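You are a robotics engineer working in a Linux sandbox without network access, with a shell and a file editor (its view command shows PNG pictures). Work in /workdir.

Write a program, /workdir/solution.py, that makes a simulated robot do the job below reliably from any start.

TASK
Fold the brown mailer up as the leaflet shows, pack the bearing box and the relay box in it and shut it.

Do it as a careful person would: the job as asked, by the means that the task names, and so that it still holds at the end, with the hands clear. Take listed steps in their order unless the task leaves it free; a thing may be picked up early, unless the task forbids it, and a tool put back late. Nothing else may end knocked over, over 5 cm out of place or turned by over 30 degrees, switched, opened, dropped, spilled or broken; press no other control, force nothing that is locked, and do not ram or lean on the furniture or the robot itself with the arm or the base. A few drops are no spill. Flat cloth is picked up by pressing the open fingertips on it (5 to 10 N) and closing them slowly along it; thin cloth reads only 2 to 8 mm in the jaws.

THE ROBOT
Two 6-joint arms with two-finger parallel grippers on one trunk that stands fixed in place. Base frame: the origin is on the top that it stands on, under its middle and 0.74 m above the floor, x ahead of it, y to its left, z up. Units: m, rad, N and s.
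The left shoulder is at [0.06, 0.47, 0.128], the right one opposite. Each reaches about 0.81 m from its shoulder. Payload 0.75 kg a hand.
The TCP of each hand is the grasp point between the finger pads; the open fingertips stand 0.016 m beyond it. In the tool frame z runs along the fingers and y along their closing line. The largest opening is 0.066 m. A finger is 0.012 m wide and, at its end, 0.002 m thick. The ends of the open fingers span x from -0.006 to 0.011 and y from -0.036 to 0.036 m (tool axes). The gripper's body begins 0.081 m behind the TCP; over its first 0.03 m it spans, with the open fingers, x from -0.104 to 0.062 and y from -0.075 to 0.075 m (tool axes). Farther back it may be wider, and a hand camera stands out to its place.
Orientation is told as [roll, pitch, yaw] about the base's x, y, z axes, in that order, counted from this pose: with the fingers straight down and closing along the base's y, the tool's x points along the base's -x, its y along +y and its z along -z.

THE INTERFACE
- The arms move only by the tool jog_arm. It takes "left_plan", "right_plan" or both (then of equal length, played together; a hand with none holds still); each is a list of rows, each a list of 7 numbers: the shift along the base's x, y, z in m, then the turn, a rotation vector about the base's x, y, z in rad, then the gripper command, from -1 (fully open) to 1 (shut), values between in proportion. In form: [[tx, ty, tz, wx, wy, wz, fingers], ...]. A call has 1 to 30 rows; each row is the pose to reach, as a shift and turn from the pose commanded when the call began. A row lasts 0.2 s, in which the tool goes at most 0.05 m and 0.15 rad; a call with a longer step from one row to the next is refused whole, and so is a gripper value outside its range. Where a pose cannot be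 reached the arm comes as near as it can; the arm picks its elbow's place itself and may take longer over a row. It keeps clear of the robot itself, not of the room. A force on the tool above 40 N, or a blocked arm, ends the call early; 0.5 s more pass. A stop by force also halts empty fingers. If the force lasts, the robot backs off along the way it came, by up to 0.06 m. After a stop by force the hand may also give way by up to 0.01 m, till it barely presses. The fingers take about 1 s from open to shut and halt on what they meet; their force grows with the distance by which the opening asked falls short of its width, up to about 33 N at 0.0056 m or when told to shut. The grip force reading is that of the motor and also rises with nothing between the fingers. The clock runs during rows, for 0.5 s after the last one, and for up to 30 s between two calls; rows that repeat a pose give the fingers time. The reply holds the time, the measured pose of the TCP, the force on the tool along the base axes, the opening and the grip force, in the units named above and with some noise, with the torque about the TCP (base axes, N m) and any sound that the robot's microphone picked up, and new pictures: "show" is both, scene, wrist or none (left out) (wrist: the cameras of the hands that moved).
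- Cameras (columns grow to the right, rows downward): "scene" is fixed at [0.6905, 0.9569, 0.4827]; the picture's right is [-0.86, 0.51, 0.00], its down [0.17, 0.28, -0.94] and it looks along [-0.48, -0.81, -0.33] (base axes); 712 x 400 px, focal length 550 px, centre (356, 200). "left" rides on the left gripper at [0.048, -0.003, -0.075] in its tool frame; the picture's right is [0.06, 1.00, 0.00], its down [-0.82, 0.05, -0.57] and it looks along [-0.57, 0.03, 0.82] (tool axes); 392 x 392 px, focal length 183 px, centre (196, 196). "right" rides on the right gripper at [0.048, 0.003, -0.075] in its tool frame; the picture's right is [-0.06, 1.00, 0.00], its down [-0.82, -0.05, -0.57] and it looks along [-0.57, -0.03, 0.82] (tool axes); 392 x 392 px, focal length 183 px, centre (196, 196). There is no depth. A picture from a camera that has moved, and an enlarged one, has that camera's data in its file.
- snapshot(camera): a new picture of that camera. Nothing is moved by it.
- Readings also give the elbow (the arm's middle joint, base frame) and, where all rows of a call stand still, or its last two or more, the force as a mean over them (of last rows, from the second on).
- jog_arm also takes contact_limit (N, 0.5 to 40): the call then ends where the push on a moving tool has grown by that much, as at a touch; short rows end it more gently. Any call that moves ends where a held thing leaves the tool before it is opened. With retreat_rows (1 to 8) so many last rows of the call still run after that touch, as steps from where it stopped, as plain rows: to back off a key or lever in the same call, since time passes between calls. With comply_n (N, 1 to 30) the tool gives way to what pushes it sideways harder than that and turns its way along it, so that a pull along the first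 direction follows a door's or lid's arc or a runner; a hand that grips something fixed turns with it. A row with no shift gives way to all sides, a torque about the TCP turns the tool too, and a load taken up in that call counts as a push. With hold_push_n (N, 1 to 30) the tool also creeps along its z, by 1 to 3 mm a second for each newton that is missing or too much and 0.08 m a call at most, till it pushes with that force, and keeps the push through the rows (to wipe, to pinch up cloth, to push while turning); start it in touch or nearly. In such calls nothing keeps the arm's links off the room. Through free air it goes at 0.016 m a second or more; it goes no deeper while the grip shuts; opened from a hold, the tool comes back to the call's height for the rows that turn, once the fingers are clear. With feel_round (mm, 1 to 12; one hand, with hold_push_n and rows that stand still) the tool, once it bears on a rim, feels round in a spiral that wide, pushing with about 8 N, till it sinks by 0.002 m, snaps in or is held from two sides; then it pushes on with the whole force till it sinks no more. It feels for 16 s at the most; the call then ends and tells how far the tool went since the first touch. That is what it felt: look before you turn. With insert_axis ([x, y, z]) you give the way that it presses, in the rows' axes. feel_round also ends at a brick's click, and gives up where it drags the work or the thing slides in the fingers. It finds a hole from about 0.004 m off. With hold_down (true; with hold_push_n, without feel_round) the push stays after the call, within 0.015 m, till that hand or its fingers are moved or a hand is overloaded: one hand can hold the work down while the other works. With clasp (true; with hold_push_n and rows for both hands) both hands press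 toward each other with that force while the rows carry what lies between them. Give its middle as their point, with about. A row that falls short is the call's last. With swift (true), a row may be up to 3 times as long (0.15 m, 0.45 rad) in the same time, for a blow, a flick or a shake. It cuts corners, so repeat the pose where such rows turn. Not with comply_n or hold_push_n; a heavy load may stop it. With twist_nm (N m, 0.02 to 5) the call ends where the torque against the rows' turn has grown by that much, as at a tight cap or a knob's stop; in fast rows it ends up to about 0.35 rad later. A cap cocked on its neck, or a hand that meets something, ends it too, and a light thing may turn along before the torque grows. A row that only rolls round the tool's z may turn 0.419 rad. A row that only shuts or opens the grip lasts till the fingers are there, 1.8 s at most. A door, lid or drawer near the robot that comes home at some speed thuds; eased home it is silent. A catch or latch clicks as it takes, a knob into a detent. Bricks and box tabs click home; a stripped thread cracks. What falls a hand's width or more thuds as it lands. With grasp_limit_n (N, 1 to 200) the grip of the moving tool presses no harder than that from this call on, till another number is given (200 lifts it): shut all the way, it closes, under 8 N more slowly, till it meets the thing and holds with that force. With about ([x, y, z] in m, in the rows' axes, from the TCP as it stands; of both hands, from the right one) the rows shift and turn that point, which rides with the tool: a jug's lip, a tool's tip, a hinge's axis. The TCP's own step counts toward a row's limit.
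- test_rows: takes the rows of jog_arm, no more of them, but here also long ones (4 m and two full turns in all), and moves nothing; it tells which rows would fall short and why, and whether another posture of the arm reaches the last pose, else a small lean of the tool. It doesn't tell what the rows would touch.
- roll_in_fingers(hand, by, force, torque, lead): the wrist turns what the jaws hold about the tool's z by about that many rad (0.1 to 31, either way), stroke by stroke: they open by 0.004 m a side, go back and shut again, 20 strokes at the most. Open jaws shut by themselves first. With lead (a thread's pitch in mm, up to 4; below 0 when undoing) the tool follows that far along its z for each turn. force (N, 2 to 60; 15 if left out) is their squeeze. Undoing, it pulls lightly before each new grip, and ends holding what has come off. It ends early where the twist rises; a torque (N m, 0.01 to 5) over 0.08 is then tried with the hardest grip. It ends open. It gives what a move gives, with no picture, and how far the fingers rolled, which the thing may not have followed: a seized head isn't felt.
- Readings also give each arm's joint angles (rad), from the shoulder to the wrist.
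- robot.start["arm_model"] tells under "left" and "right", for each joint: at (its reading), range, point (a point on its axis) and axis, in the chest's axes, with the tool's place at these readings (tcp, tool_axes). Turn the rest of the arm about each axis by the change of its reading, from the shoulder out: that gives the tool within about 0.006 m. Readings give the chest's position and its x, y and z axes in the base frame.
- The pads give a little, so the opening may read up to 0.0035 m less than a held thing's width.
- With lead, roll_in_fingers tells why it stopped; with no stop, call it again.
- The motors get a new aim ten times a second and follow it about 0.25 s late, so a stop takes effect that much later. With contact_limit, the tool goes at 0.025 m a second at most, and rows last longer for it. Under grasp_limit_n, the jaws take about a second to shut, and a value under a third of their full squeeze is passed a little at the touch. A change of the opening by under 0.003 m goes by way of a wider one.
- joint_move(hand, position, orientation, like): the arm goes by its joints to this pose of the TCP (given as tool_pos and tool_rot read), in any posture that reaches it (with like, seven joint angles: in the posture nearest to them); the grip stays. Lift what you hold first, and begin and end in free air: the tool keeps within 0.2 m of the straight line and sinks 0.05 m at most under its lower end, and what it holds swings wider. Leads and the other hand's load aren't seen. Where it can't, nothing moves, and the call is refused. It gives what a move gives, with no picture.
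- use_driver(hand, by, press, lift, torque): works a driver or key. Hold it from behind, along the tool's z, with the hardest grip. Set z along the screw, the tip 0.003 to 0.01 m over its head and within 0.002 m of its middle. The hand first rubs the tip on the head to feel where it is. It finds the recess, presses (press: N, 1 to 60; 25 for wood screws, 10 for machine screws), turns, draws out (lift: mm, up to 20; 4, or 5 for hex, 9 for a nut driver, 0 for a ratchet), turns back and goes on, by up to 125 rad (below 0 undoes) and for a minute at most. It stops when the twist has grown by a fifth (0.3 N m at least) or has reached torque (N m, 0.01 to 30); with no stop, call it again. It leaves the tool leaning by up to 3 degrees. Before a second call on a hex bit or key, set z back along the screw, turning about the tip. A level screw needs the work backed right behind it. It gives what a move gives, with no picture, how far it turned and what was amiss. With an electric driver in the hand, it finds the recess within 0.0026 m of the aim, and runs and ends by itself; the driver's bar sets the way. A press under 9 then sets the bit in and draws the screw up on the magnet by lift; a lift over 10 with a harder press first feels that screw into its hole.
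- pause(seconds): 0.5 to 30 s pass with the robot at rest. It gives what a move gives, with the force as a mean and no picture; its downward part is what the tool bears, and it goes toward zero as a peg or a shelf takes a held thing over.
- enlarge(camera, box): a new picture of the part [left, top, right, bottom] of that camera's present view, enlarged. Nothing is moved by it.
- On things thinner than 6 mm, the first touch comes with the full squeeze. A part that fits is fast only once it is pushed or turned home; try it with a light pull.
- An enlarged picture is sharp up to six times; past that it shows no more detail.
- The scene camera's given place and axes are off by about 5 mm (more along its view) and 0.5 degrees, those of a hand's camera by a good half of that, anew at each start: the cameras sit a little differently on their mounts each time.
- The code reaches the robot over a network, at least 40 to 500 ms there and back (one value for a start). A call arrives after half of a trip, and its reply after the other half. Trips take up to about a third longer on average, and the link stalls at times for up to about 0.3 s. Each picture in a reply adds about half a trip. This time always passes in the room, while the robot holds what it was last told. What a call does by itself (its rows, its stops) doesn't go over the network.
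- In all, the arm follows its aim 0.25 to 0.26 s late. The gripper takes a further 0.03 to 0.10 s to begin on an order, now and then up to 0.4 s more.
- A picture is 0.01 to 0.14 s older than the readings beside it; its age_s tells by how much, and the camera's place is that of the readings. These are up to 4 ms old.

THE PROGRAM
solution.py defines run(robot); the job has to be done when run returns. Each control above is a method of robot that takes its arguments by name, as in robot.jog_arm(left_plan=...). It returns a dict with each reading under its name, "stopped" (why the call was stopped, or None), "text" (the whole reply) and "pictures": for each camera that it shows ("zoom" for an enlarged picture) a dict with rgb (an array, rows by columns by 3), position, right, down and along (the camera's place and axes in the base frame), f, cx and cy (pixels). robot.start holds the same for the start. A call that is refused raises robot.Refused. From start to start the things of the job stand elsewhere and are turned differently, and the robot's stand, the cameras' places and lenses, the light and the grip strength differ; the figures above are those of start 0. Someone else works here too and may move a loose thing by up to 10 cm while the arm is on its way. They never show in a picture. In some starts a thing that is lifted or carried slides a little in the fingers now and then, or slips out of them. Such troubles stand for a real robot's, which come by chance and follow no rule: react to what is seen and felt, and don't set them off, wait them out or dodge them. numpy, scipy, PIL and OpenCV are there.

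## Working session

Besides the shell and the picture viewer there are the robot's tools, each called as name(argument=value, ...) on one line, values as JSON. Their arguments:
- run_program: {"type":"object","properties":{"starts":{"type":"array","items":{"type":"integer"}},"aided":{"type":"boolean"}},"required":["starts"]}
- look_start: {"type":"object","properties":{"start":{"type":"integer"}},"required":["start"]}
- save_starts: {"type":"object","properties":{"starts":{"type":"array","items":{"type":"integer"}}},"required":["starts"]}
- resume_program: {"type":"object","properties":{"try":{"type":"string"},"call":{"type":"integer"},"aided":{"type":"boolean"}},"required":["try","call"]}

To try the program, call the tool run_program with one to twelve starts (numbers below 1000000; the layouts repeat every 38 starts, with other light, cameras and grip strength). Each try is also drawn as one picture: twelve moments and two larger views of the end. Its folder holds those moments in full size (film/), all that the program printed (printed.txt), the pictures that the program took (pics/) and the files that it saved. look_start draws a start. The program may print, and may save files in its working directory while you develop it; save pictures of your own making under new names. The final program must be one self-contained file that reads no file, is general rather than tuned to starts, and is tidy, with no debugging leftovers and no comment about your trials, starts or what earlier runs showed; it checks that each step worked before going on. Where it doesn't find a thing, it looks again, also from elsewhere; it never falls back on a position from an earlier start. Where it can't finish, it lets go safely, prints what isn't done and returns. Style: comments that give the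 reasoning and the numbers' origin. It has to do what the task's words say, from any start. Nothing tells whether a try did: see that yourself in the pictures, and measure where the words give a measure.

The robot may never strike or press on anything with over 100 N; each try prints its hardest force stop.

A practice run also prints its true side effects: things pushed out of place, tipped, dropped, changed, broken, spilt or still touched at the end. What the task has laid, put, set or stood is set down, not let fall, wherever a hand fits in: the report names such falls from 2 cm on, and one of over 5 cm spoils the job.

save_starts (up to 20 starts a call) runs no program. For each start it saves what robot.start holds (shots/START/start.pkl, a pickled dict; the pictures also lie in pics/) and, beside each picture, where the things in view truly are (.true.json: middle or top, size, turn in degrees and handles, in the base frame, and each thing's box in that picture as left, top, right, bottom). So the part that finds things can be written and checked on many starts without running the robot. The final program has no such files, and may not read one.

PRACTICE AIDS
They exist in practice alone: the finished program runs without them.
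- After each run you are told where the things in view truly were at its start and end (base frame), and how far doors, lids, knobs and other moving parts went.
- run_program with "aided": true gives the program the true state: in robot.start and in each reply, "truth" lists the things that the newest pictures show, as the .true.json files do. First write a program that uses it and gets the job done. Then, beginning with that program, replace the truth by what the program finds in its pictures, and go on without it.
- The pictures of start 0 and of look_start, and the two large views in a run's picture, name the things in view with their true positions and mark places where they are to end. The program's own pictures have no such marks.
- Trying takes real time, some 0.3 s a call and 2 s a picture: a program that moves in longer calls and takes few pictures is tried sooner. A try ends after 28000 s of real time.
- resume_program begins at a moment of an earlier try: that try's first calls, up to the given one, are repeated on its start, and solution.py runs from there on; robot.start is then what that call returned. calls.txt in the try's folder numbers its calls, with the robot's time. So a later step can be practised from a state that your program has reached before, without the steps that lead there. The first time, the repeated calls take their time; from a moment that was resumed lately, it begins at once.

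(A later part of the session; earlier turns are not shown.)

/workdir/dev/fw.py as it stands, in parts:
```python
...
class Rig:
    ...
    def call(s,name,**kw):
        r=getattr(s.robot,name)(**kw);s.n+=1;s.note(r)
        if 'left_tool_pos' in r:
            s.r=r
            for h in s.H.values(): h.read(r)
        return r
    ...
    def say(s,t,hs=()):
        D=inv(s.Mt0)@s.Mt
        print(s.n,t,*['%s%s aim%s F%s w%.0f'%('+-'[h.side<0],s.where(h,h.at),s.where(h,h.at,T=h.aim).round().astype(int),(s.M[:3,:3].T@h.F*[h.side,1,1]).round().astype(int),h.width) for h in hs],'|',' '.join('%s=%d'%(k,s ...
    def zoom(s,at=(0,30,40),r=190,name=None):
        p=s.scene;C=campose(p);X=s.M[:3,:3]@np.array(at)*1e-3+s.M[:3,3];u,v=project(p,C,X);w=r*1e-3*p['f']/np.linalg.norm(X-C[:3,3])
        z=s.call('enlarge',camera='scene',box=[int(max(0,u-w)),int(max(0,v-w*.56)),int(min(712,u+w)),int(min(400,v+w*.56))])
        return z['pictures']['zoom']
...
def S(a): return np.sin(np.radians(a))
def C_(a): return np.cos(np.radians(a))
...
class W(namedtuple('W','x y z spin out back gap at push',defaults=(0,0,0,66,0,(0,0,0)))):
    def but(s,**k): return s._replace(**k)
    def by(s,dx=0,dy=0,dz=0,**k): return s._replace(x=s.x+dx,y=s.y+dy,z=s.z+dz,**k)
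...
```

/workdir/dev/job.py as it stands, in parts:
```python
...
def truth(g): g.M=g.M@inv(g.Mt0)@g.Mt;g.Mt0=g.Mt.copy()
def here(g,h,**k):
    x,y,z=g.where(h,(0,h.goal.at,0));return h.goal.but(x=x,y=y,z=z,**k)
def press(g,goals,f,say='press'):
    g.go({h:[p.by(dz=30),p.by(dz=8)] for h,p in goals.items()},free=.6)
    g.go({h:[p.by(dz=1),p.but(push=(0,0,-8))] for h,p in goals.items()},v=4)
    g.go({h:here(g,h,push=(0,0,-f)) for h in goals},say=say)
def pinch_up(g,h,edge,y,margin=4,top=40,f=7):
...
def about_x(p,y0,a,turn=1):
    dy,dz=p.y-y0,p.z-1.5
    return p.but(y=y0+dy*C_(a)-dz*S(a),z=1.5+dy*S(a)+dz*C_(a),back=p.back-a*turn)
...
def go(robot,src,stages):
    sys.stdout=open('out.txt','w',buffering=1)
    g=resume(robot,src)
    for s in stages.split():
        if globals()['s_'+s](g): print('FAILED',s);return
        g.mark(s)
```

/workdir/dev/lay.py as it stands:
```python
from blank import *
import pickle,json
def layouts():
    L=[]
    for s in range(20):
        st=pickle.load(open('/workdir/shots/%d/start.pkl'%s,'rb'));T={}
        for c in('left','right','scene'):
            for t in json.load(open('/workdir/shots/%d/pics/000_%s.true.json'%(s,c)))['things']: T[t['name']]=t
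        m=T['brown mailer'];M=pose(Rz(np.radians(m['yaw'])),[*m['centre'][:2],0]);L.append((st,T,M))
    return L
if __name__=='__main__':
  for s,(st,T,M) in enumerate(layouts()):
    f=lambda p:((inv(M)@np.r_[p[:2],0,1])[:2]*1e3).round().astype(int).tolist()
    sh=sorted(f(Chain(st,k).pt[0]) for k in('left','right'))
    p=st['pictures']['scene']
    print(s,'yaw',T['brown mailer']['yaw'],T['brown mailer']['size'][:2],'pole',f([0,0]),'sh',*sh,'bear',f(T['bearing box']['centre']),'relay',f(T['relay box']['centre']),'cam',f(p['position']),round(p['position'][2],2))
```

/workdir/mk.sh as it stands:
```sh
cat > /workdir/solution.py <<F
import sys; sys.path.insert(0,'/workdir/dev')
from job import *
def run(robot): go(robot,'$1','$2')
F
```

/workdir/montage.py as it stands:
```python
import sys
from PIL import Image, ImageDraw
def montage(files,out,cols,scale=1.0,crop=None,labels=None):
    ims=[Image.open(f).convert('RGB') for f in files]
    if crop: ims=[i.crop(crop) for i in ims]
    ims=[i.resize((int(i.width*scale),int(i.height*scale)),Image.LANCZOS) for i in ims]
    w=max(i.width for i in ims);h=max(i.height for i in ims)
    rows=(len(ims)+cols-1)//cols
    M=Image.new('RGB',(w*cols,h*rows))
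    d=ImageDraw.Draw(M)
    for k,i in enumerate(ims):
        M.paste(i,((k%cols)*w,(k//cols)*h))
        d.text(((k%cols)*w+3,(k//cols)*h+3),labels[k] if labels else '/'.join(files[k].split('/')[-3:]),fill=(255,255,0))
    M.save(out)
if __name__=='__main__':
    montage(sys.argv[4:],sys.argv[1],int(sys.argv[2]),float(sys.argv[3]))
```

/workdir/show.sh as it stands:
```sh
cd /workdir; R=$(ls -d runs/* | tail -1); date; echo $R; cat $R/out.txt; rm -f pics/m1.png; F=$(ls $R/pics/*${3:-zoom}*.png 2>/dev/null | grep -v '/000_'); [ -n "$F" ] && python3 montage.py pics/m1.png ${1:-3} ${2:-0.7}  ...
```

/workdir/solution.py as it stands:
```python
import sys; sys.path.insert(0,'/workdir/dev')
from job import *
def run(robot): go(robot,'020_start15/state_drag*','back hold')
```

```bash
cd /workdir && cat dev/job.py && cat dev/blank.py && cat dev/kin.py && python3 dev/lay.py
```

```text
from fw import *
import sys
def truth(g): g.M=g.M@inv(g.Mt0)@g.Mt;g.Mt0=g.Mt.copy()
def here(g,h,**k):
    x,y,z=g.where(h,(0,h.goal.at,0));return h.goal.but(x=x,y=y,z=z,**k)
def press(g,goals,f,say='press'):
    g.go({h:[p.by(dz=30),p.by(dz=8)] for h,p in goals.items()},free=.6)
    g.go({h:[p.by(dz=1),p.but(push=(0,0,-8))] for h,p in goals.items()},v=4)
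    g.go({h:here(g,h,push=(0,0,-f)) for h in goals},say=say)
def pinch_up(g,h,edge,y,margin=4,top=40,f=7):
    for i in range(3):
        truth(g)
        press(g,{h:W(edge+margin-66,y,4,90,2.3,0,66,-33)},20,say=None)
        g.go({h:h.goal.but(gap=46,at=-31,push=(-2,0,-20))},hold=3,say='pinch',grasp_limit_n=f)
        g.go({h:h.goal.but(out=-top,at=-29,push=(-2,0,-18))},w=.06,say='roll')
        ok=h.width>50
        p=here(g,h,push=(0,0,0));g.go({h:[p,p.by(dz=5),p.by(dz=5,gap=66),p.by(0,0,30,gap=66)]},say='off',grasp_limit_n=200)
        if ok: return True
def scoop_x(g,h,hinge,L,y,a0,lam,back,deep):
    def at(a,d,push): return W(hinge+L*C_(a)+1.5-d*S(lam),y,L*S(a)-d*C_(lam),90,lam,back,56,28,push)
    d=(L*S(a0)-5)/C_(lam);p=at(a0,d,(0,0,0))
    g.go({h:[p.by(12,0,45),p.by(12,0,0)]},free=.6,say='beside')
    g.go({h:[at(a,d,(-3*C_(a),0,0)) for a in np.linspace(a0,90-lam,8)]},v=6,say='arc')
    g.go({h:[at(90-lam,deep,(0,0,0)),at(90-lam,deep,(0,0,0)).but(gap=0,at=1.5)]},v=6,hold=2,say='grip')
def about_x(p,y0,a,turn=1):
    dy,dz=p.y-y0,p.z-1.5
    return p.but(y=y0+dy*C_(a)-dz*S(a),z=1.5+dy*S(a)+dz*C_(a),back=p.back-a*turn)
def s_back(g):
    B,A=g.P,g.N
    g.go({A:W(170,0,70,45,10,0,50)},free=.5)
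    if not pinch_up(g,B,133,177): return True
    g.go({B:W(150,165,60,90,10,20,56)});truth(g)
    press(g,{A:W(45,30,4,90,0,-25,50)},20)
    scoop_x(g,B,82.3,50.7,168,20,15,35,28)
    g.zoom((50,100,50),170)
    p=B.goal
    for a in(30,60,85): g.go({B:[about_x(p,54,t,.9) for t in np.linspace(a-25,a,4)]},say='raise')
    g.zoom((0,70,90),230)
    g.go({B:[about_x(p,54,t,.9) for t in np.linspace(85,40,6)]});g.go({B:[B.goal.but(gap=50),B.goal.by(20,0,50,gap=50),W(190,60,150,45,10,0,50)]},say='let go')
    g.go({A:[A.goal.but(push=(0,0,0)),A.goal.by(dz=25,push=(0,0,0)),W(180,20,60,30,15,0,50)]});truth(g)
def s_hold(g):
    B,A=g.P,g.N
    g.go({A:[W(*wall(1,45,180,35,25,50)),W(*wall(1,45,115,30,25,36))]},say='astride')
    g.go({A:W(*wall(1,45,115,22,25,0))},hold=2,say='grip')
    g.go({A:[W(*wall(1,t,115,22,25,0,dz=-1)) for t in np.linspace(45,70,5)]},say='up')
    M=g.M;g.M=pose(Rz(np.pi/2),[.21,0,0]);g.go({A:A.goal},v=10,say='moved');g.M=M;truth(g);g.say('rel',[A])
    g.zoom((0,50,70),230)
def go(robot,src,stages):
    sys.stdout=open('out.txt','w',buffering=1)
    g=resume(robot,src)
    for s in stages.split():
        if globals()['s_'+s](g): print('FAILED',s);return
        g.mark(s)
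from kin import *
import cv2
from scipy.ndimage import map_coordinates
from scipy.optimize import least_squares
TH=3.
def mir(h): return h+[(-x,y) for x,y in h[::-1]]
PAN={'floor':(None,None,None,mir([(93.3,-54),(93.3,54)])),
 'front':('floor',(0,-54),(-1,0),mir([(4,-103.2),(8,-106),(11,-113.5),(90.5,-113.5),(90.5,-54)])),
 'back':('floor',(0,54),(1,0),mir([(90.5,54),(90.5,113)])),
 'lid':('back',(0,113),(1,0),mir([(83,113),(83,218.5)])),
 'flap':('lid',(0,218),(1,0),mir([(78,218),(78,249),(76.5,257),(72,264.5),(65,269.5),(56,271.5)]))}
for s,n in((1,'+'),(-1,'-')):
    f=lambda P:[(s*x,y) for x,y in P][::s]
    PAN['fear'+n]=('front',(s*89.9,0),(0,-s),f([(90,-57.5),(90,-111.5),(116,-110),(140.7,-96),(140.7,-61.5),(136.7,-57.5)]))
    PAN['bear'+n]=('back',(s*89.9,0),(0,-s),f([(90,57.5),(136.7,57.5),(140.7,61.5),(140.7,95.5),(116,109.5),(90,111)]))
    PAN['wing'+n]=('lid',(s*82.3,0),(0,-s),f([(82.3,116),(90,117),(101,121.8),(112,130.5),(123,144),(133,160),(133,194),(82.3,212)]))
    PAN['outer'+n]=('floor',(s*93.3,0),(0,-s),f([(93.3,-54.5),(102,-55.7),(153,-55.7),(153,55.7),(102,55.7),(93.3,54.5)]))
    PAN['top'+n]=('outer'+n,(s*152.3,0),(0,-s),f([(152.3,-51.8),(159.1,-51.5),(159.1,51.5),(152.3,51.8)]))
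    PAN['inner'+n]=('top'+n,(s*159.1,0),(0,-s),f([(159.1,-51.5),(217.5,-48.6),(217.5,48.6),(159.1,51.5)]))
SLOTS=[[(sx*87.3+a,sy*28.5+b) for a,b in[(-2.25,-11.4),(-2.25,11.4),(2.25,11.4),(2.25,-11.4)]] for sx in(1,-1) for sy in(1,-1)]
def inside(p):
    return any(cv2.pointPolygonTest(np.float32(v[3]),(float(p[0]),float(p[1])),False)>=0 for v in PAN.values())
def outline(step=5):
    P=[];N=[];W=[]
    for n,poly in [(n,v[3]) for n,v in PAN.items()]+[('slot',s) for s in SLOTS]:
        poly=np.array(poly,float)
        for a,b in zip(poly,np.roll(poly,-1,0)):
            L=np.linalg.norm(b-a);t=(b-a)/L;nn=np.array([t[1],-t[0]]);k=int(L//step)
            for u in (np.arange(k)+.5)/max(k,1):
                p=a+(b-a)*u
                if n.startswith('inner') and abs(p[0])>217 and 16<abs(p[1])<41: continue
                if n=='slot' or not(inside(p+nn*1) or inside(p+nn*4)): P.append(p);N.append(nn);W.append(n)
    return np.array(P),np.array(N),np.array(W)
def campose(p): return pose(Rot.from_matrix(np.array([p['right'],p['down'],p['along']]).T).as_matrix(),p['position'])
def project(p,C,X):
    d=(X-C[:3,3])@C[:3,:3]
    return d[...,:2]/np.maximum(d[...,2:],1e-3)*p['f']+[p['cx']-.5,p['cy']-.5]
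def sample(im,uv):
    return cv2.remap(im,uv[...,0].astype(np.float32),uv[...,1].astype(np.float32),cv2.INTER_LINEAR,borderMode=cv2.BORDER_CONSTANT,borderValue=0)
OP,ON,OW=outline(4)
def cardness(rgb):
    f=cv2.GaussianBlur(rgb.astype(np.float32),(0,0),.7)+4
    return np.log(f[...,0]/f[...,1]),f
def edges(p,C,X,Xn,w,thr):
    c,f=cardness(p['rgb']); im=p['rgb'].astype(np.float32)
    uv=project(p,C,X);t=project(p,C,X+np.cross(Xn,[0,0,1])*1e-3)-uv;t/=np.linalg.norm(t,axis=1)[:,None]+1e-9
    n=np.c_[t[:,1],-t[:,0]]; n*=np.sign(((project(p,C,X+Xn*1e-3)-uv)*n).sum(1))[:,None]
    s=np.arange(-w-3,w+3.01,.25); S=uv[:,None]+n[:,None]*s[None,:,None]
    cc=sample(c,S); col=sample(im,S)
    card=(cc>thr)&(col[...,0]>60); out=[]
    for i in range(len(X)):
        tr=np.nonzero(card[i,12:-13]&~card[i,13:-12])[0]+12
        tr=[j for j in tr if card[i,j-12:j].all() and col[i,j+12].sum()>170]
        if not tr: continue
        j=min(tr,key=lambda j:abs(s[j]))
        d=np.linalg.norm(col[i,j-12:j+9]-col[i,j-12:j-8].mean(0),axis=1); h=d.max()*.5
        k=np.argmax(d>h)
        if k<1 or h<8: continue
        out.append((i,s[j-12+k-1]+.25*(h-d[k-1])/(d[k]-d[k-1])))
    I=np.array([o[0] for o in out],int);o=np.array([o[1] for o in out])
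    return I,uv[I]+n[I]*o[:,None],n[I]
def fitcam(p,M,C0):
    X=np.c_[OP,np.full(len(OP),TH)]*1e-3@M[:3,:3].T+M[:3,3]; Xn=np.c_[ON,0*ON[:,0]]@M[:3,:3].T
    c,f=cardness(p['rgb']); thr=np.percentile(c[f[...,0]>70],85)-.11
    C=C0.copy()
    for w in(25,20,12,8,5,3,3):
        I,U,n=edges(p,C,X,Xn,w,thr)
        mk=lambda x:pose(rv(x[3:])@C[:3,:3],C[:3,3]+x[:3])
        fn=lambda x:((project(p,mk(x),X[I])-U)*n).sum(1)
        r=least_squares(fn,np.zeros(6),loss='cauchy',f_scale=w/8,x_scale=[.001]*3+[.005]*3); e=r.fun;C=mk(r.x)
    return C,I,U,n,e,X
import numpy as np
from scipy.spatial.transform import Rotation as Rot
DOWN=np.diag([-1.,1.,-1.])
def rv(v): return Rot.from_rotvec(v).as_matrix()
def logR(R): return Rot.from_matrix(R).as_rotvec()
def Rz(a): return rv([0,0,a])
def pose(R,p):
    T=np.eye(4);T[:3,:3]=R;T[:3,3]=p;return T
def inv(T):
    return pose(T[:3,:3].T,-T[:3,:3].T@T[:3,3])
def read_pose(r,s):
    return pose(Rot.from_euler('xyz',r[s+'_tool_rot']).as_matrix()@DOWN,r[s+'_tool_pos'])
J6=[0,1,3,4,5,6]
def read_q(r,s): return np.array(r[s+'_joint angles'])[J6]
class Chain:
    def __init__(s,start,side):
        m=start['arm_model'][side]
        C=np.array(start['chest axes']).T; c=np.array(start['chest position'])
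        s.q0=np.array(m['at'])[J6]; s.range=np.array(m['range'])[J6]
        s.pt=np.array(m['point'])[J6]@C.T+c
        s.ax=np.array(m['axis'])[J6]@C.T; s.ax/=np.linalg.norm(s.ax,axis=1)[:,None]
        s.T0=pose(Rot.from_matrix(C@np.array(m['tool_axes']).T).as_matrix(),C@m['tcp']+c)
    def fk(s,q,full=False):
        T=np.eye(4);P=[];A=[];Ts=[]
        for i in range(6):
            P.append(T[:3,:3]@s.pt[i]+T[:3,3]);A.append(T[:3,:3]@s.ax[i])
            R=rv(s.ax[i]*(q[i]-s.q0[i])); T=T@pose(R,s.pt[i]-R@s.pt[i]);Ts.append(T)
        T=T@s.T0
        return (T,np.array(P),np.array(A)) if full else T
    def jac(s,q):
        T,P,A=s.fk(q,True)
        return T,np.vstack([np.cross(A,T[:3,3]-P).T,A.T])
    def ik(s,G,q):
        q=np.array(q,float)
        for _ in range(60):
            T,J=s.jac(q); e=np.r_[G[:3,3]-T[:3,3],logR(G[:3,:3]@T[:3,:3].T)]
            if np.abs(e).max()<1e-6: break
            d=np.linalg.solve(J.T@J+1e-6*np.eye(6),J.T@e); q+=d*min(1,.4/np.abs(d).max())
        return q
0 yaw 105.0 [0.186, 0.108] pole [22, 188] sh [-447, 251] [461, 8] bear [-292, 209] relay [271, 17] cam [768, -727] 0.48
1 yaw 75.0 [0.186, 0.108] pole [-71, 215] sh [-510, 35] [398, 279] bear [-295, 22] relay [219, 113] cam [765, -221] 0.34
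2 yaw 99.0 [0.186, 0.108] pole [29, 157] sh [-445, 172] [484, 25] bear [-228, 168] relay [214, 102] cam [712, -767] 0.47
3 yaw 65.0 [0.186, 0.108] pole [-87, 135] sh [-488, -119] [364, 279] bear [-361, -112] relay [203, 173] cam [765, 36] 0.35
4 yaw 63.0 [0.186, 0.108] pole [-75, 219] sh [-466, -48] [372, 379] bear [-243, 92] relay [266, 191] cam [1141, -197] 0.48
5 yaw -95.0 [0.186, 0.108] pole [7, -142] sh [-466, -123] [470, -41] bear [-272, 67] relay [238, 114] cam [588, -400] 0.48
6 yaw 107.0 [0.186, 0.108] pole [45, 217] sh [-423, 297] [477, 23] bear [-178, 137] relay [284, 130] cam [457, -638] 0.4
7 yaw 91.0 [0.186, 0.108] pole [53, 237] sh [-418, 185] [522, 169] bear [-245, 138] relay [321, 144] cam [670, -369] 0.46
8 yaw 77.0 [0.186, 0.108] pole [14, 203] sh [-431, 39] [485, 251] bear [-192, 129] relay [315, -12] cam [280, -202] 1.35
9 yaw 53.0 [0.186, 0.108] pole [-93, 153] sh [-432, -178] [319, 388] bear [-232, -84] relay [115, 317] cam [1145, 259] 0.34
10 yaw 66.0 [0.186, 0.108] pole [-48, 227] sh [-453, -19] [406, 364] bear [-310, -51] relay [198, 193] cam [1047, 293] 0.6
11 yaw 68.0 [0.186, 0.108] pole [-120, 201] sh [-533, -31] [338, 321] bear [-310, -204] relay [308, 156] cam [905, -59] 0.34
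12 yaw 106.0 [0.186, 0.108] pole [80, 227] sh [-389, 299] [515, 40] bear [-176, 213] relay [222, 112] cam [625, -332] 0.48
13 yaw 61.0 [0.186, 0.108] pole [-63, 200] sh [-444, -81] [377, 375] bear [-247, -15] relay [120, 299] cam [776, 166] 0.37
14 yaw -96.0 [0.186, 0.108] pole [30, -121] sh [-444, -110] [491, -12] bear [-197, 107] relay [236, 93] cam [755, -721] 0.56
15 yaw 90.0 [0.186, 0.108] pole [23, 168] sh [-447, 108] [493, 108] bear [-162, 137] relay [208, 119] cam [551, -500] 0.45
16 yaw 66.0 [0.186, 0.108] pole [-57, 233] sh [-462, -13] [397, 370] bear [-312, 17] relay [139, 308] cam [1111, -84] 0.47
17 yaw 78.0 [0.186, 0.108] pole [-20, 245] sh [-468, 89] [452, 284] bear [-209, 141] relay [194, 158] cam [702, -322] 0.41
18 yaw 103.0 [0.186, 0.108] pole [13, 132] sh [-458, 180] [458, -32] bear [-188, 179] relay [331, 53] cam [899, -853] 0.49
19 yaw 96.0 [0.186, 0.108] pole [-23, 186] sh [-496, 176] [439, 78] bear [-245, 178] relay [201, 114] cam [-620, -508] 0.35
```

View /workdir/start0/pics/000_scene.png

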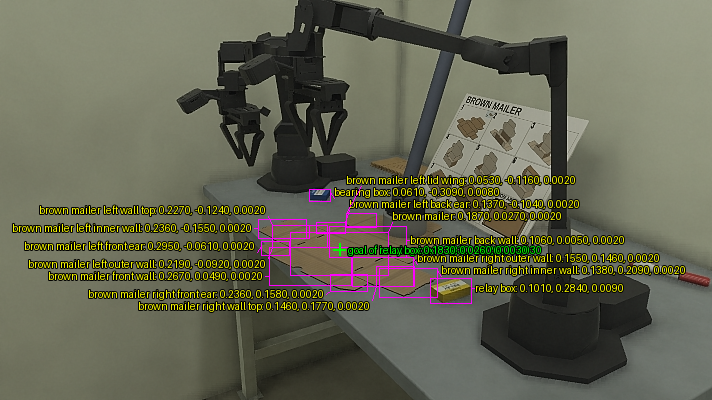

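```bash
cd /workdir && cat >> dev/job.py <<'F'
def unpress(g,h,up=35):
    p=here(g,h,push=(0,0,0));g.go({h:[p,p.by(dz=up)]})
def over_x(g,h,hinge,L,y,a0,top,lam=15,gap=40):
    d=(L*S(a0)-5)/C_(lam)
    def at(a,f=0):
        if a<=90-lam: return W(hinge+L*C_(a)+1.5-d*S(lam),y,1.5+L*S(a)-d*C_(lam),90,lam,0,gap,gap/2,(-f*C_(a),0,0))
        return W(hinge+(L-d)*C_(a)+1.5*S(a),y,1.5+(L-d)*S(a)-1.5*C_(a),90,lam,0,gap,gap/2)
    p=at(a0)
    g.go({h:[p.by(12,0,45),p.by(12,0,0)]},free=.6,say='beside')
    g.go({h:[at(a,3) for a in np.linspace(a0,90-lam,6)]},v=7,say='arc')
    g.go({h:[at(a) for a in np.linspace(90-lam,top,8)]},v=10,say='over')
    g.go({h:[at(a) for a in np.linspace(top,100,4)]+[at(90).by(8,0,0),at(90).by(8,0,40)]},say='off')
def s_ears(g):
    g.go({h:W(170,60,70,90,10,0,50) for h in(g.P,g.N)},free=.5)
    for (B,A),top in(((g.P,g.N),160),((g.N,g.P),170)):
        if not pinch_up(g,B,140.7,79): return True
        g.go({B:W(150,79,60,90,15,0,40)});truth(g)
        press(g,{A:W(70,140,4,90,20,0,0)},18)
        over_x(g,B,89.9,50.8,79,20,top)
        unpress(g,A,70)
        g.go({h:W(170,80,80,90,10,0,50) for h in(g.P,g.N)},say='done')
        g.zoom((0,60,40),170)
F
sh mk.sh '020_start15/state_drag*' 'ears'
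```

```text
(no output)
```

resume_program(try="020_start15", call=14, aided=true)

```text
start 15: the program ran to its end; ended at 91 s after 36 calls; force stops 0; side effects: none; picture: runs/030_start15/film.png
truly, at the start (base frame, m): brown mailer middle [0.168, -0.023, 0.002], turned 90.0 degrees; bearing box middle [0.031, -0.185, 0.008], turned 96.0 degrees; brown mailer inside top [0.164, -0.023, 0.003], turned 90.0 degrees; relay box middle [0.049, 0.185, 0.009], turned -166.0 degrees; brown mailer right front ear middle [0.25, 0.09, 0.002], turned to -0.0 degrees (shut 90.0, open 0.0); brown mailer front wall middle [0.251, -0.023, 0.002], turned to 0.0 degrees (shut 90.0, open 0.0); brown mailer left front ear middle [0.249, -0.137, 0.002], turned to -0.0 degrees (shut 90.0, open 0.0); brown mailer right outer wall middle [0.168, 0.1, 0.002], turned to -0.0 degrees (shut 90.0, open 0.0); brown mailer right wall top middle [0.168, 0.133, 0.002], turned to 0.0 degrees (shut 90.0, open 0.0); brown mailer left inner wall middle [0.167, -0.211, 0.002], turned to 0.0 degrees (shut 90.0, open 0.0); brown mailer right inner wall middle [0.168, 0.165, 0.002], turned to 0.0 degrees (shut 90.0, open 0.0); brown mailer left wall top middle [0.167, -0.179, 0.002], turned to 0.0 degrees (shut 90.0, open 0.0); brown mailer left outer wall middle [0.167, -0.146, 0.002], turned to -0.0 degrees (shut 90.0, open 0.0); brown mailer right back ear middle [0.086, 0.091, 0.002], turned to 0.0 degrees (shut 90.0, open 0.0); brown mailer back wall middle [0.084, -0.023, 0.002], turned to -0.0 degrees (shut 90.0, open 0.0); brown mailer left back ear middle [0.085, -0.137, 0.002], turned to 0.0 degrees (shut 90.0, open 0.0)
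truly, at the end (base frame, m): brown mailer middle [0.312, -0.008, 0.002], turned 90.0 degrees; bearing box middle [0.031, -0.185, 0.008], turned 96.0 degrees; brown mailer inside top [0.308, -0.008, 0.003], turned 90.0 degrees; relay box middle [0.049, 0.185, 0.009], turned -166.0 degrees; brown mailer right back ear middle [0.23, 0.085, 0.025], turned to 82.5 degrees (shut 90.0, open 0.0); brown mailer left back ear middle [0.23, -0.099, 0.025], turned to 86.6 degrees (shut 90.0, open 0.0); brown mailer left inner wall middle [0.312, -0.196, 0.002], turned to -0.0 degrees (shut 90.0, open 0.0); brown mailer right inner wall middle [0.313, 0.18, 0.002], turned to -0.0 degrees (shut 90.0, open 0.0); brown mailer right wall top middle [0.313, 0.148, 0.002], turned to 0.4 degrees (shut 90.0, open 0.0); brown mailer left wall top middle [0.312, -0.164, 0.002], turned to 0.5 degrees (shut 90.0, open 0.0); brown mailer right outer wall middle [0.313, 0.115, 0.002], turned to 0.0 degrees (shut 90.0, open 0.0); brown mailer left outer wall middle [0.312, -0.131, 0.002], turned to 0.1 degrees (shut 90.0, open 0.0); brown mailer right lid wing middle [0.147, 0.096, 0.002], turned to 0.5 degrees (shut 90.0, open 0.0); brown mailer left lid wing middle [0.146, -0.111, 0.002], turned to 0.7 degrees (shut 90.0, open 0.0); brown mailer right front ear middle [0.395, 0.106, 0.002], turned to 0.1 degrees (shut 90.0, open 0.0); brown mailer back wall middle [0.229, -0.008, 0.002], turned to -0.1 degrees (shut 90.0, open 0.0)
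truly, parts that move: brown mailer right front ear turns from 90 (shut) to 0 (open) degrees: -0 at the start, -0 to 0.1 on the way, 0.1 at the end; brown mailer front wall turns from 90 (shut) to 0 (open) degrees: 0 at the start, 0 to 0.1 on the way, 0.1 at the end; brown mailer left front ear turns from 90 (shut) to 0 (open) degrees: -0 at the start, -0 to 0.1 on the way, 0.1 at the end; brown mailer right outer wall turns from 90 (shut) to 0 (open) degrees: -0 at the start, -0 to 0.2 on the way, 0 at the end; brown mailer right wall top turns from 90 (shut) to 0 (open) degrees: 0 at the start, 0 to 0.5 on the way, 0.4 at the end; brown mailer left inner wall turns from 90 (shut) to 0 (open) degrees: 0 at the start, 0 to 0 on the way, -0 at the end; brown mailer right inner wall turns from 90 (shut) to 0 (open) degrees: 0 at the start, 0 to 0 on the way, -0 at the end; brown mailer left wall top turns from 90 (shut) to 0 (open) degrees: 0 at the start, 0 to 0.7 on the way, 0.5 at the end
```

```bash
cd /workdir && sh show.sh 2 0.8
```

```text
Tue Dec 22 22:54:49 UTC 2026
runs/030_start15
19 pinch +[82.9 80.3  4.8] aim[80 79  5] F[11  4 20] w61 |  | M [3 1] 0 t0
20 roll +[75.4 77.3  6.5] aim[80 79  5] F[21  7 25] w56 | bear+=50 | M [-3  0] -1 t0
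  !! 21 ['stopped in row 4 (left hand): the held thing left the tool; the commanded pose is now the measured one']
21 off +[75.  77.4  3.6] aim[75 77  4] F[-2 -1  2] w45 | bear+=18 | M [-12   0] -1 t0
25 press -[ 74.6 142.1   3.2] aim[ 72 141   3] F[-13  -4  14] w0 | bear+=18 | M [-3  1] 0 t0
26 beside +[147.8  79.2   6.2] aim[148  79   7] F[-1 -2  6] w40 | bear+=18 | M [-3  1] 0 t0
27 arc +[100.9  78.4  36.8] aim[101  79  38] F[12  5 -1] w41 | bear+=71 | M [-3  1] 0 t0
28 over +[54.6 77.  16.5] aim[55 79 16] F[11  5  3] w40 | bear+=161 | M [-3  1] 0 t0
29 off +[100.8  79.   74.9] aim[99 79 79] F[ 0  1 -8] w40 | bear+=82 | M [-3  1] 0 t0
31 done +[171.1  80.3  77.3] aim[170  80  80] F[-10  -7  -2] w50 -[171.7  79.   78.1] aim[170  80  80] F[-10  -5  -3] w50 | bear+=82 | M [-4  1] 0 t0
36 pinch -[79.8 80.2  3.2] aim[80 80  3] F[ 7  1 21] w59 | bear+=82 | M [-1  0] 0 t0
37 roll -[75.3 78.   3.6] aim[80 80  3] F[20  6 26] w55 | bear+=82 bear-=48 | M [4 0] 1 t0
38 off -[75.9 78.2 31.1] aim[75 78 34] F[-4 -2 -7] w66 | bear+=82 bear-=19 | M [12 -1] 1 t0
42 press +[ 70.5 140.6   4.4] aim[ 70 140   4] F[-6 -3 16] w0 | bear+=82 bear-=19 | M [0 0] 0 t0
43 beside -[147.8  79.9   6.1] aim[148  79   7] F[-1 -1  5] w40 | bear+=82 bear-=19 | M [0 0] 0 t0
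44 arc -[101.6  77.9  37.5] aim[101  79  38] F[11  5 -1] w40 | bear+=82 bear-=73 | M [1 0] 0 t0
45 over -[52.8 76.5 10.8] aim[53 79 10] F[11  4  3] w40 | bear+=82 bear-=168 | M [1 0] 0 t0
46 off -[99.9 78.8 76.8] aim[99 79 79] F[-1  0 -8] w40 | bear+=82 bear-=86 | M [1 0] 0 t0
48 done +[171.3  81.8  77.4] aim[170  80  80] F[-11  -5  -2] w50 -[172.7  79.7  77.3] aim[170  80  80] F[-6 -4 -4] w56 | bear+=82 bear-=86 | M [1 1] 0 t0
MARK ears 50 90.5
```

View /workdir/pics/m1.png

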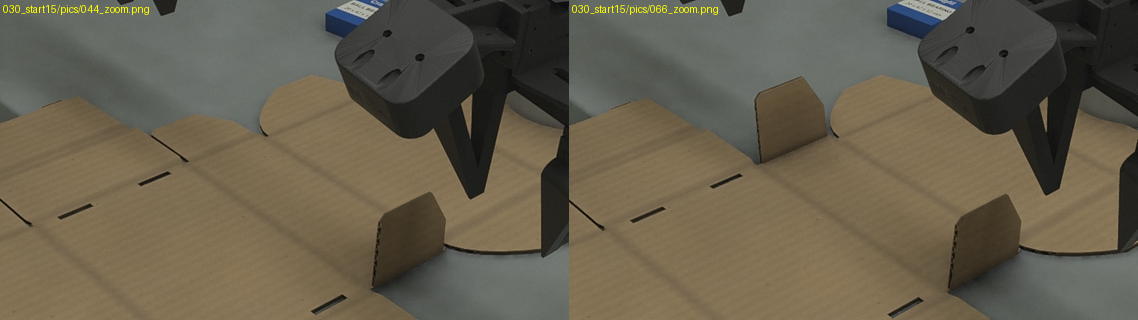

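```bash
cd /workdir && cat >> dev/job.py <<'F'
def s_crease(g):
    truth(g);hs=(g.P,g.N)
    def at(a,r=38,push=(0,0,0)): return W(89.9+r*C_(a)+1.5*S(a),79,1.5+r*S(a)-1.5*C_(a),90,24,0,0,-2,push)
    both=lambda way,**k:g.go({h:way for h in hs},**k)
    up=[at(a) for a in(150,130,110,90,75)];dn=up[::-1]
    both([at(70).by(10),at(70)],free=.6)
    for i in range(3):
        both(dn+[at(168)],v=12,say='down');both(up,say='up')
    both(dn+[at(168)],v=12,say='down');g.call('pause',seconds=20);both(up,say='up after hold')
    both(dn+[at(168),at(176),at(176,push=(0,0,-12))],v=12,say='pressed');both([at(170)]+up,say='up')
    both([at(a,15) for a in(75,90,110,130,150,165)]+[at(168,15,(0,0,-15))],v=8,hold=3,say='pressed near');both([at(a,15) for a in(160,130,100,70)]+[at(70).by(10)],say='up')
F
sh mk.sh '030_start15/state_ears*' 'crease'
```

```text
(no output)
```

resume_program(try="030_start15", call=50, aided=true)

```text
start 15: the program ran to its end; ended at 140 s after 15 calls; force stops 0; side effects: none; picture: runs/031_start15/film.png
truly, at the start (base frame, m): brown mailer middle [0.168, -0.023, 0.002], turned 90.0 degrees; bearing box middle [0.031, -0.185, 0.008], turned 96.0 degrees; brown mailer inside top [0.164, -0.023, 0.003], turned 90.0 degrees; relay box middle [0.049, 0.185, 0.009], turned -166.0 degrees; brown mailer right front ear middle [0.25, 0.09, 0.002], turned to -0.0 degrees (shut 90.0, open 0.0); brown mailer front wall middle [0.251, -0.023, 0.002], turned to 0.0 degrees (shut 90.0, open 0.0); brown mailer left front ear middle [0.249, -0.137, 0.002], turned to -0.0 degrees (shut 90.0, open 0.0); brown mailer right outer wall middle [0.168, 0.1, 0.002], turned to -0.0 degrees (shut 90.0, open 0.0); brown mailer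 right wall top middle [0.168, 0.133, 0.002], turned to 0.0 degrees (shut 90.0, open 0.0); brown mailer left inner wall middle [0.167, -0.211, 0.002], turned to 0.0 degrees (shut 90.0, open 0.0); brown mailer right inner wall middle [0.168, 0.165, 0.002], turned to 0.0 degrees (shut 90.0, open 0.0); brown mailer left wall top middle [0.167, -0.179, 0.002], turned to 0.0 degrees (shut 90.0, open 0.0); brown mailer left outer wall middle [0.167, -0.146, 0.002], turned to -0.0 degrees (shut 90.0, open 0.0); brown mailer right back ear middle [0.086, 0.091, 0.002], turned to 0.0 degrees (shut 90.0, open 0.0); brown mailer back wall middle [0.084, -0.023, 0.002], turned to -0.0 degrees (shut 90.0, open 0.0); brown mailer left back ear middle [0.085, -0.137, 0.002], turned to 0.0 degrees (shut 90.0, open 0.0)
truly, at the end (base frame, m): brown mailer middle [0.313, -0.009, 0.002], turned 90.0 degrees; bearing box middle [0.031, -0.185, 0.008], turned 96.0 degrees; brown mailer inside top [0.309, -0.009, 0.003], turned 90.0 degrees; relay box middle [0.049, 0.185, 0.009], turned -166.0 degrees; brown mailer left back ear middle [0.231, -0.094, 0.025], turned to 103.3 degrees (shut 90.0, open 0.0); brown mailer right back ear middle [0.231, 0.075, 0.025], turned to 102.9 degrees (shut 90.0, open 0.0); brown mailer right outer wall middle [0.313, 0.114, 0.002], turned to 0.0 degrees (shut 90.0, open 0.0); brown mailer left outer wall middle [0.313, -0.132, 0.002], turned to 0.0 degrees (shut 90.0, open 0.0); brown mailer right wall top middle [0.313, 0.147, 0.002], turned to 0.4 degrees (shut 90.0, open 0.0); brown mailer left wall top middle [0.313, -0.165, 0.002], turned to 0.4 degrees (shut 90.0, open 0.0); brown mailer left lid wing middle [0.147, -0.113, 0.002], turned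 to 0.6 degrees (shut 90.0, open 0.0); brown mailer right lid wing middle [0.147, 0.094, 0.002], turned to 0.4 degrees (shut 90.0, open 0.0); brown mailer right inner wall middle [0.313, 0.179, 0.002], turned to -0.0 degrees (shut 90.0, open 0.0); brown mailer left inner wall middle [0.313, -0.197, 0.002], turned to -0.0 degrees (shut 90.0, open 0.0); brown mailer back wall middle [0.229, -0.009, 0.002], turned to 0.0 degrees (shut 90.0, open 0.0); brown mailer lid middle [0.148, -0.009, 0.002], turned to 0.1 degrees (shut 90.0, open 0.0)
truly, parts that move: brown mailer right front ear turns from 90 (shut) to 0 (open) degrees: -0 at the start, -0 to 0.1 on the way, 0.1 at the end; brown mailer front wall turns from 90 (shut) to 0 (open) degrees: 0 at the start, 0 to 0.1 on the way, 0.1 at the end; brown mailer left front ear turns from 90 (shut) to 0 (open) degrees: -0 at the start, -0 to 0.1 on the way, 0.1 at the end; brown mailer right outer wall turns from 90 (shut) to 0 (open) degrees: -0 at the start, -0 to 0.2 on the way, 0 at the end; brown mailer right wall top turns from 90 (shut) to 0 (open) degrees: 0 at the start, 0 to 0.5 on the way, 0.4 at the end; brown mailer left inner wall turns from 90 (shut) to 0 (open) degrees: 0 at the start, 0 to 0 on the way, -0 at the end; brown mailer right inner wall turns from 90 (shut) to 0 (open) degrees: 0 at the start, 0 to 0 on the way, -0 at the end; brown mailer left wall top turns from 90 (shut) to 0 (open) degrees: 0 at the start, 0 to 0.7 on the way, 0.4 at the end
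```

```bash
cd /workdir && sh show.sh 2 0.8
```

```text
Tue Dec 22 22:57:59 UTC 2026
runs/031_start15
52 down +[53.  77.8 12.9] aim[53 79 11] F[10  4  4] w0 -[52.4 77.3 12.5] aim[53 79 11] F[10  4  2] w0 | bear+=169 bear-=167 | M [-1 -1] 0 t0
53 up +[100.2  77.6  37.9] aim[101  79  38] F[-11  -6  -3] w0 -[99.2 78.4 36.6] aim[101  79  38] F[-10  -6  -4] w0 | bear+=88 bear-=90 | M [ 0 -1] 0 t0
54 down +[52.3 77.  12.3] aim[53 79 11] F[11  5  4] w0 -[51.5 77.  12.8] aim[53 79 11] F[8 3 4] w0 | bear+=170 bear-=167 | M [-1 -1] 0 t0
55 up +[100.7  78.6  36.9] aim[101  79  38] F[-11  -7  -2] w0 -[99.9 78.6 36.8] aim[101  79  38] F[-11  -5  -2] w0 | bear+=91 bear-=92 | M [-1  0] 0 t0
56 down +[52.2 77.8 12. ] aim[53 79 11] F[10  5  4] w0 -[51.7 77.7 12.6] aim[53 79 11] F[9 3 3] w0 | bear+=170 bear-=167 | M [-1 -1] 0 t0
57 up +[100.3  78.8  36.5] aim[101  79  38] F[-11  -7  -3] w0 -[101.   79.4  36.4] aim[101  79  38] F[-11  -5  -3] w0 | bear+=94 bear-=94 | M [-1  0] 0 t0
58 down +[52.3 77.5 13.8] aim[53 79 11] F[10  5  3] w0 -[52.2 78.  11.2] aim[53 79 11] F[10  4  4] w0 | bear+=167 bear-=169 | M [-1 -1] 0 t0
60 up after hold +[99.8 79.  37.6] aim[101  79  38] F[-12  -7  -2] w0 -[100.5  78.3  36.4] aim[101  79  38] F[-11  -7  -3] w0 | bear+=100 bear-=102 | M [-1 -1] 0 t0
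61 pressed +[51.6 77.1 10.9] aim[52 79  6] F[ 7  2 19] w0 -[51.5 77.9  9.1] aim[52 79  6] F[ 4 -2 18] w0 | bear+=172 bear-=172 | M [-1 -1] 0 t0
62 up +[100.2  78.   37.3] aim[101  79  38] F[-11  -6  -2] w0 -[99.6 78.6 36.2] aim[101  79  38] F[-11  -6  -2] w0 | bear+=102 bear-=103 | M [-1 -1] 0 t0
63 pressed near +[75.3 77.1  7.4] aim[76 79  6] F[ 4  1 19] w0 -[75.2 77.9  6. ] aim[76 79  6] F[ 6  2 14] w0 | bear+=172 bear-=172 | M [-1 -1] 0 t0
64 up +[113.9  78.8  35. ] aim[114  79  37] F[-9 -5 -4] w0 -[113.3  78.8  35.2] aim[114  79  37] F[-9 -7 -5] w0 | bear+=102 bear-=103 | M [-1 -1] 0 t0
MARK crease 65 140.0
```

```bash
cd /workdir && cat >> dev/job.py <<'F'
def ear(a,lean,gap,d=0,r=25,t=35):
    # fingertips on a back ear that stands square to its wall; the wall is at angle a
    p=about_x(W(89.9,54+t,1.5+r,90,0,0,gap),54,a).but(back=lean)
    return p.by(0,d*S(lean),d*C_(lean))
def carried(g,h,p,M):
    # the goal p, given for a blank at M, in the present frame
    D=inv(g.M)@M;X=D[:3,:3]@[p.x*h.side,p.y,p.z]+D[:3,3]*1e3
    return p.but(x=X[0]*h.side,y=X[1])
def s_raise(g):
    truth(g);hs=(g.P,g.N);x0=g.M[0,3]
    both=lambda way,**k:g.go({h:way for h in hs},**k)
    both([W(120,85,70,90,10,0,30),ear(0,50,36,45)],free=.6);both([ear(0,50,36,0)],free=.4,say='astride')
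    both([ear(0,50,0)],hold=2,say='grip');g.zoom((0,60,40),170)
    def at(h,a):
        M=g.M.copy();M[0,3]=np.interp(a,[0,15,30,45,60],[x0,x0-.003,.28,.25,.225])
        return carried(g,h,ear(a,50-a,0),M)
    for a in(30,60,92): g.go({h:[at(h,t) for t in np.linspace(a-25,a,5)] for h in hs},v=10,say='raise')
    truth(g);g.zoom((0,40,90),230)
    g.call('pause',seconds=3)
    both([ear(a,50-a,0) for a in np.linspace(90,50,6)],say='lower')
    both([ear(50,0,30),ear(50,0,30,45),W(170,20,120,60,10,0,50)],say='let go');truth(g);g.zoom((0,40,90),230)
def over_front(g,h,x,a0,top,lam=25,gap=40,out=15,L=59.5):
    d=(L*S(a0)-5)/C_(lam)
    def at(a,f=0):
        l=np.interp(a,[90,140],[lam,0])
        if a<=90-lam: return W(x,-(54+L*C_(a)+1.5-d*S(lam)),1.5+L*S(a)-d*C_(lam),0,out,-l,gap,gap/2,(0,f*C_(a),0))
        return W(x,-(54+(L-d)*C_(a)+1.5*S(a)),1.5+(L-d)*S(a)-1.5*C_(a),0,out,-l,gap,gap/2)
    p=at(a0)
    g.go({h:[p.by(0,-12,45),p.by(0,-12,0)]},free=.6,say='beside')
    g.go({h:[at(a,3) for a in np.linspace(a0,90-lam,6)]},v=7,say='arc')
    g.go({h:[at(a) for a in np.linspace(90-lam,top,8)]+[at(top).but(push=(0,3,-4))]},v=10,say='over')
    g.call('pause',seconds=12);g.say('held',[h]);g.zoom((0,0,50),200)
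    g.go({h:[at(a) for a in np.linspace(top,75,5)]+[at(75).by(0,-8,0),at(75).by(0,-8,40)]},say='off')
def s_front(g):
    B,A=g.P,g.N
    for i in range(3):
        truth(g)
        g.go({A:W(190,0,100,90,10,0,50),B:W(70,-50,100,0,0,0,66,-33)})
        press(g,{B:W(45,-50.5,4,0,0,-2.3,66,-33)},20,say='down')
        g.go({B:B.goal.but(gap=46,at=-32,push=(0,2,-20))},hold=3,say='pinch',grasp_limit_n=7)
        g.go({B:B.goal.but(back=40,at=-31,push=(0,2,-18))},w=.06,say='roll');g.zoom((0,0,50),200)
        ok=B.width>50
        p=here(g,B,push=(0,0,0));g.go({B:[B.goal.but(gap=66),p.but(gap=66),p.by(0,0,30,gap=66)]},say='off',grasp_limit_n=200)
        if ok: break
    else: return True
    g.go({B:W(80,-100,70,0,15,-10,40)});truth(g)
    press(g,{A:W(110,-20,4,90,15,0,0)},20)
    over_front(g,B,45,18,145)
    unpress(g,A,70);g.say('done');g.zoom((0,0,50),200)
F
sh mk.sh '031_start15/state_crease*' 'raise front'
```

```text
(no output)
```

resume_program(try="031_start15", call=65, aided=true)

```text
start 15: the program crashed; ended at 177 s after 21 calls; force stops 0; side effects: spares mailer on the floor; picture: runs/032_start15/film.png
truly, at the start (base frame, m): brown mailer middle [0.168, -0.023, 0.002], turned 90.0 degrees; bearing box middle [0.031, -0.185, 0.008], turned 96.0 degrees; brown mailer inside top [0.164, -0.023, 0.003], turned 90.0 degrees; relay box middle [0.049, 0.185, 0.009], turned -166.0 degrees; brown mailer right front ear middle [0.25, 0.09, 0.002], turned to -0.0 degrees (shut 90.0, open 0.0); brown mailer front wall middle [0.251, -0.023, 0.002], turned to 0.0 degrees (shut 90.0, open 0.0); brown mailer left front ear middle [0.249, -0.137, 0.002], turned to -0.0 degrees (shut 90.0, open 0.0); brown mailer right outer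 wall middle [0.168, 0.1, 0.002], turned to -0.0 degrees (shut 90.0, open 0.0); brown mailer right wall top middle [0.168, 0.133, 0.002], turned to 0.0 degrees (shut 90.0, open 0.0); brown mailer left inner wall middle [0.167, -0.211, 0.002], turned to 0.0 degrees (shut 90.0, open 0.0); brown mailer right inner wall middle [0.168, 0.165, 0.002], turned to 0.0 degrees (shut 90.0, open 0.0); brown mailer left wall top middle [0.167, -0.179, 0.002], turned to 0.0 degrees (shut 90.0, open 0.0); brown mailer left outer wall middle [0.167, -0.146, 0.002], turned to -0.0 degrees (shut 90.0, open 0.0); brown mailer right back ear middle [0.086, 0.091, 0.002], turned to 0.0 degrees (shut 90.0, open 0.0); brown mailer back wall middle [0.084, -0.023, 0.002], turned to -0.0 degrees (shut 90.0, open 0.0); brown mailer left back ear middle [0.085, -0.137, 0.002], turned to 0.0 degrees (shut 90.0, open 0.0)
truly, at the end (base frame, m): brown mailer middle [0.679, -0.026, -0.709], turned 79.0 degrees; bearing box middle [0.031, -0.185, 0.008], turned 96.0 degrees; brown mailer inside top [0.684, -0.027, -0.709], turned 79.0 degrees; relay box middle [0.049, 0.185, 0.009], turned -166.0 degrees
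truly, parts that move: brown mailer right front ear turns from 90 (shut) to 0 (open) degrees: -0 at the start, -0 to 0.1 on the way, -0 at the end; brown mailer front wall turns from 90 (shut) to 0 (open) degrees: 0 at the start, 0 to 0 on the way, -0 at the end; brown mailer left front ear turns from 90 (shut) to 0 (open) degrees: -0 at the start, -0 to 0.1 on the way, 0.1 at the end; brown mailer right outer wall turns from 90 (shut) to 0 (open) degrees: -0 at the start, -0 to 0.1 on the way, 0.1 at the end; brown mailer right wall top turns from 90 (shut) to 0 (open) degrees: 0 at the start, 0 to 0.4 on the way, 0 at the end; brown mailer left inner wall turns from 90 (shut) to 0 (open) degrees: 0 at the start, 0 to 0 on the way, -0 at the end; brown mailer right inner wall turns from 90 (shut) to 0 (open) degrees: 0 at the start, -0.2 to 0 on the way, -0.2 at the end; brown mailer left wall top turns from 90 (shut) to 0 (open) degrees: 0 at the start, 0 to 0.5 on the way, 0.4 at the end
Traceback (most recent call last):
  File "solution.py", line 3, in run
    def run(robot): go(robot,'031_start15/state_crease*','raise front')
                    ~~^^^^^^^^^^^^^^^^^^^^^^^^^^^^^^^^^^^^^^^^^^^^^^^^^
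  File "/workdir/dev/job.py", line 52, in go
    if globals()['s_'+s](g): print('FAILED',s);return
       ~~~~~~~~~~~~~~~~~^^^
  File "/workdir/dev/job.py", line 124, in s_front
    g.go({A:W(190,0,100,90,10,0,50),B:W(70,-50,100,0,0,0,66,-33)})
    ~~~~^^^^^^^^^^^^^^^^^^^^^^^^^^^^^^^^^^^^^^^^^^^^^^^^^^^^^^^^^^
  File "/workdir/dev/fw.py", line 169, in go2
    C=command(h,T,wr);rows.append([*(C[:3,3]-h.cmd[:3,3]),*logR(C[:3,:3]@h.cmd[:3,:3].T),float(np.clip(1-g/33,-1,1))])
  File "/workdir/dev/fw.py", line 150, in command
    if (q<s.ch.range[:,0]+.03).any() or (q>s.ch.range[:,1]-.03).any(): raise RuntimeError('limit %s %s'%(s.k,q.round(2).tolist()))
                                                                       ^^^^^^^^^^^^^^^^^^^^^^^^^^^^^^^^^^^^^^^^^^^^^^^^^^^^^^^^^^^
RuntimeError: limit right [0.4, 1.26, -0.17, 0.11, 1.9, 0.64]
```

```bash
cd /workdir && sh show.sh 3 0.7
```

```text
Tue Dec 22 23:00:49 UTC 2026
runs/032_start15
67 astride +[91.1 88.3 25.9] aim[90 89 26] F[-2  0  5] w36 -[91.5 88.4 26.5] aim[90 89 26] F[-2  1  4] w36 | bear+=102 bear-=103 | M [0 0] 0 t0
68 grip +[89.8 89.1 24.6] aim[90 89 26] F[ 9 -1  2] w2 -[90.6 88.4 25. ] aim[90 89 26] F[ 6 -1  1] w2 | bear+=89 bear-=90 | M [-2  0] 0 t0
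70 raise +[90.3 97.7 38.5] aim[90 99 41] F[ 0  0 -7] w2 -[90.7 96.  39.5] aim[90 99 41] F[ 0 -1 -7] w2 | back=8 bear+=89 bear-=90 lid=-12 | M [-2 14] 0 t7
71 raise +[ 89.3 131.3  43.9] aim[ 89 132  44] F[12  4 -2] w2 -[ 91.5 129.7  44.7] aim[ 91 132  44] F[11  4  0] w2 | back=7 bear+=90 bear-=90 lid=-16 | M [-2 46] 0 t8
72 raise +[ 88.6 111.4  37.1] aim[ 89 110  36] F[12 10  3] w2 -[ 91.2 110.2  36.8] aim[ 91 110  36] F[12  7  3] w2 | back=13 bear+=89 bear-=89 lid=-12 | M [-3 23] 0 t3
75 lower +[89.7 58.1 41. ] aim[90 57 44] F[-13  -7  -1] w2 -[91.2 57.9 41. ] aim[90 57 44] F[-13  -6  -2] w2 | bear+=90 bear-=90 lid=20 | M [ -2 -36] 0 t26
76 let go +[170.5  19.2 117.5] aim[170  20 120] F[-10  -8   2] w50 -[170.8  20.9 118.1] aim[170  20 120] F[-10  -6   1] w50 | bear+=90 bear-=90 | M [ -2 -42] 0 t1
MARK raise 78 163.2
82 down +[ 49.9 -44.7 -26.9] aim[ 47 -49  -7] F[7 5 3] w65 | back=-1 bear+=90 bear-=90 | M [1 1] 0 t25
83 pinch +[ 46.6 -35.5 -28.5] aim[ 47 -49  -7] F[2 1 2] w47 | back=-1 bear+=90 bear-=90 | M [ 1 -6] 1 t27
  !! 84 ['heard: thud']
84 roll +[ 52.2 -30.  -41.2] aim[ 47 -49  -7] F[-15  -8  -7] w46 |  | M [ -12 -347] -11 t165
86 off +[ 50.1 -28.1 -15.2] aim[ 52 -30 -11] F[-6 -3 -7] w66 |  | M [ -12 -347] -11 t165
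```

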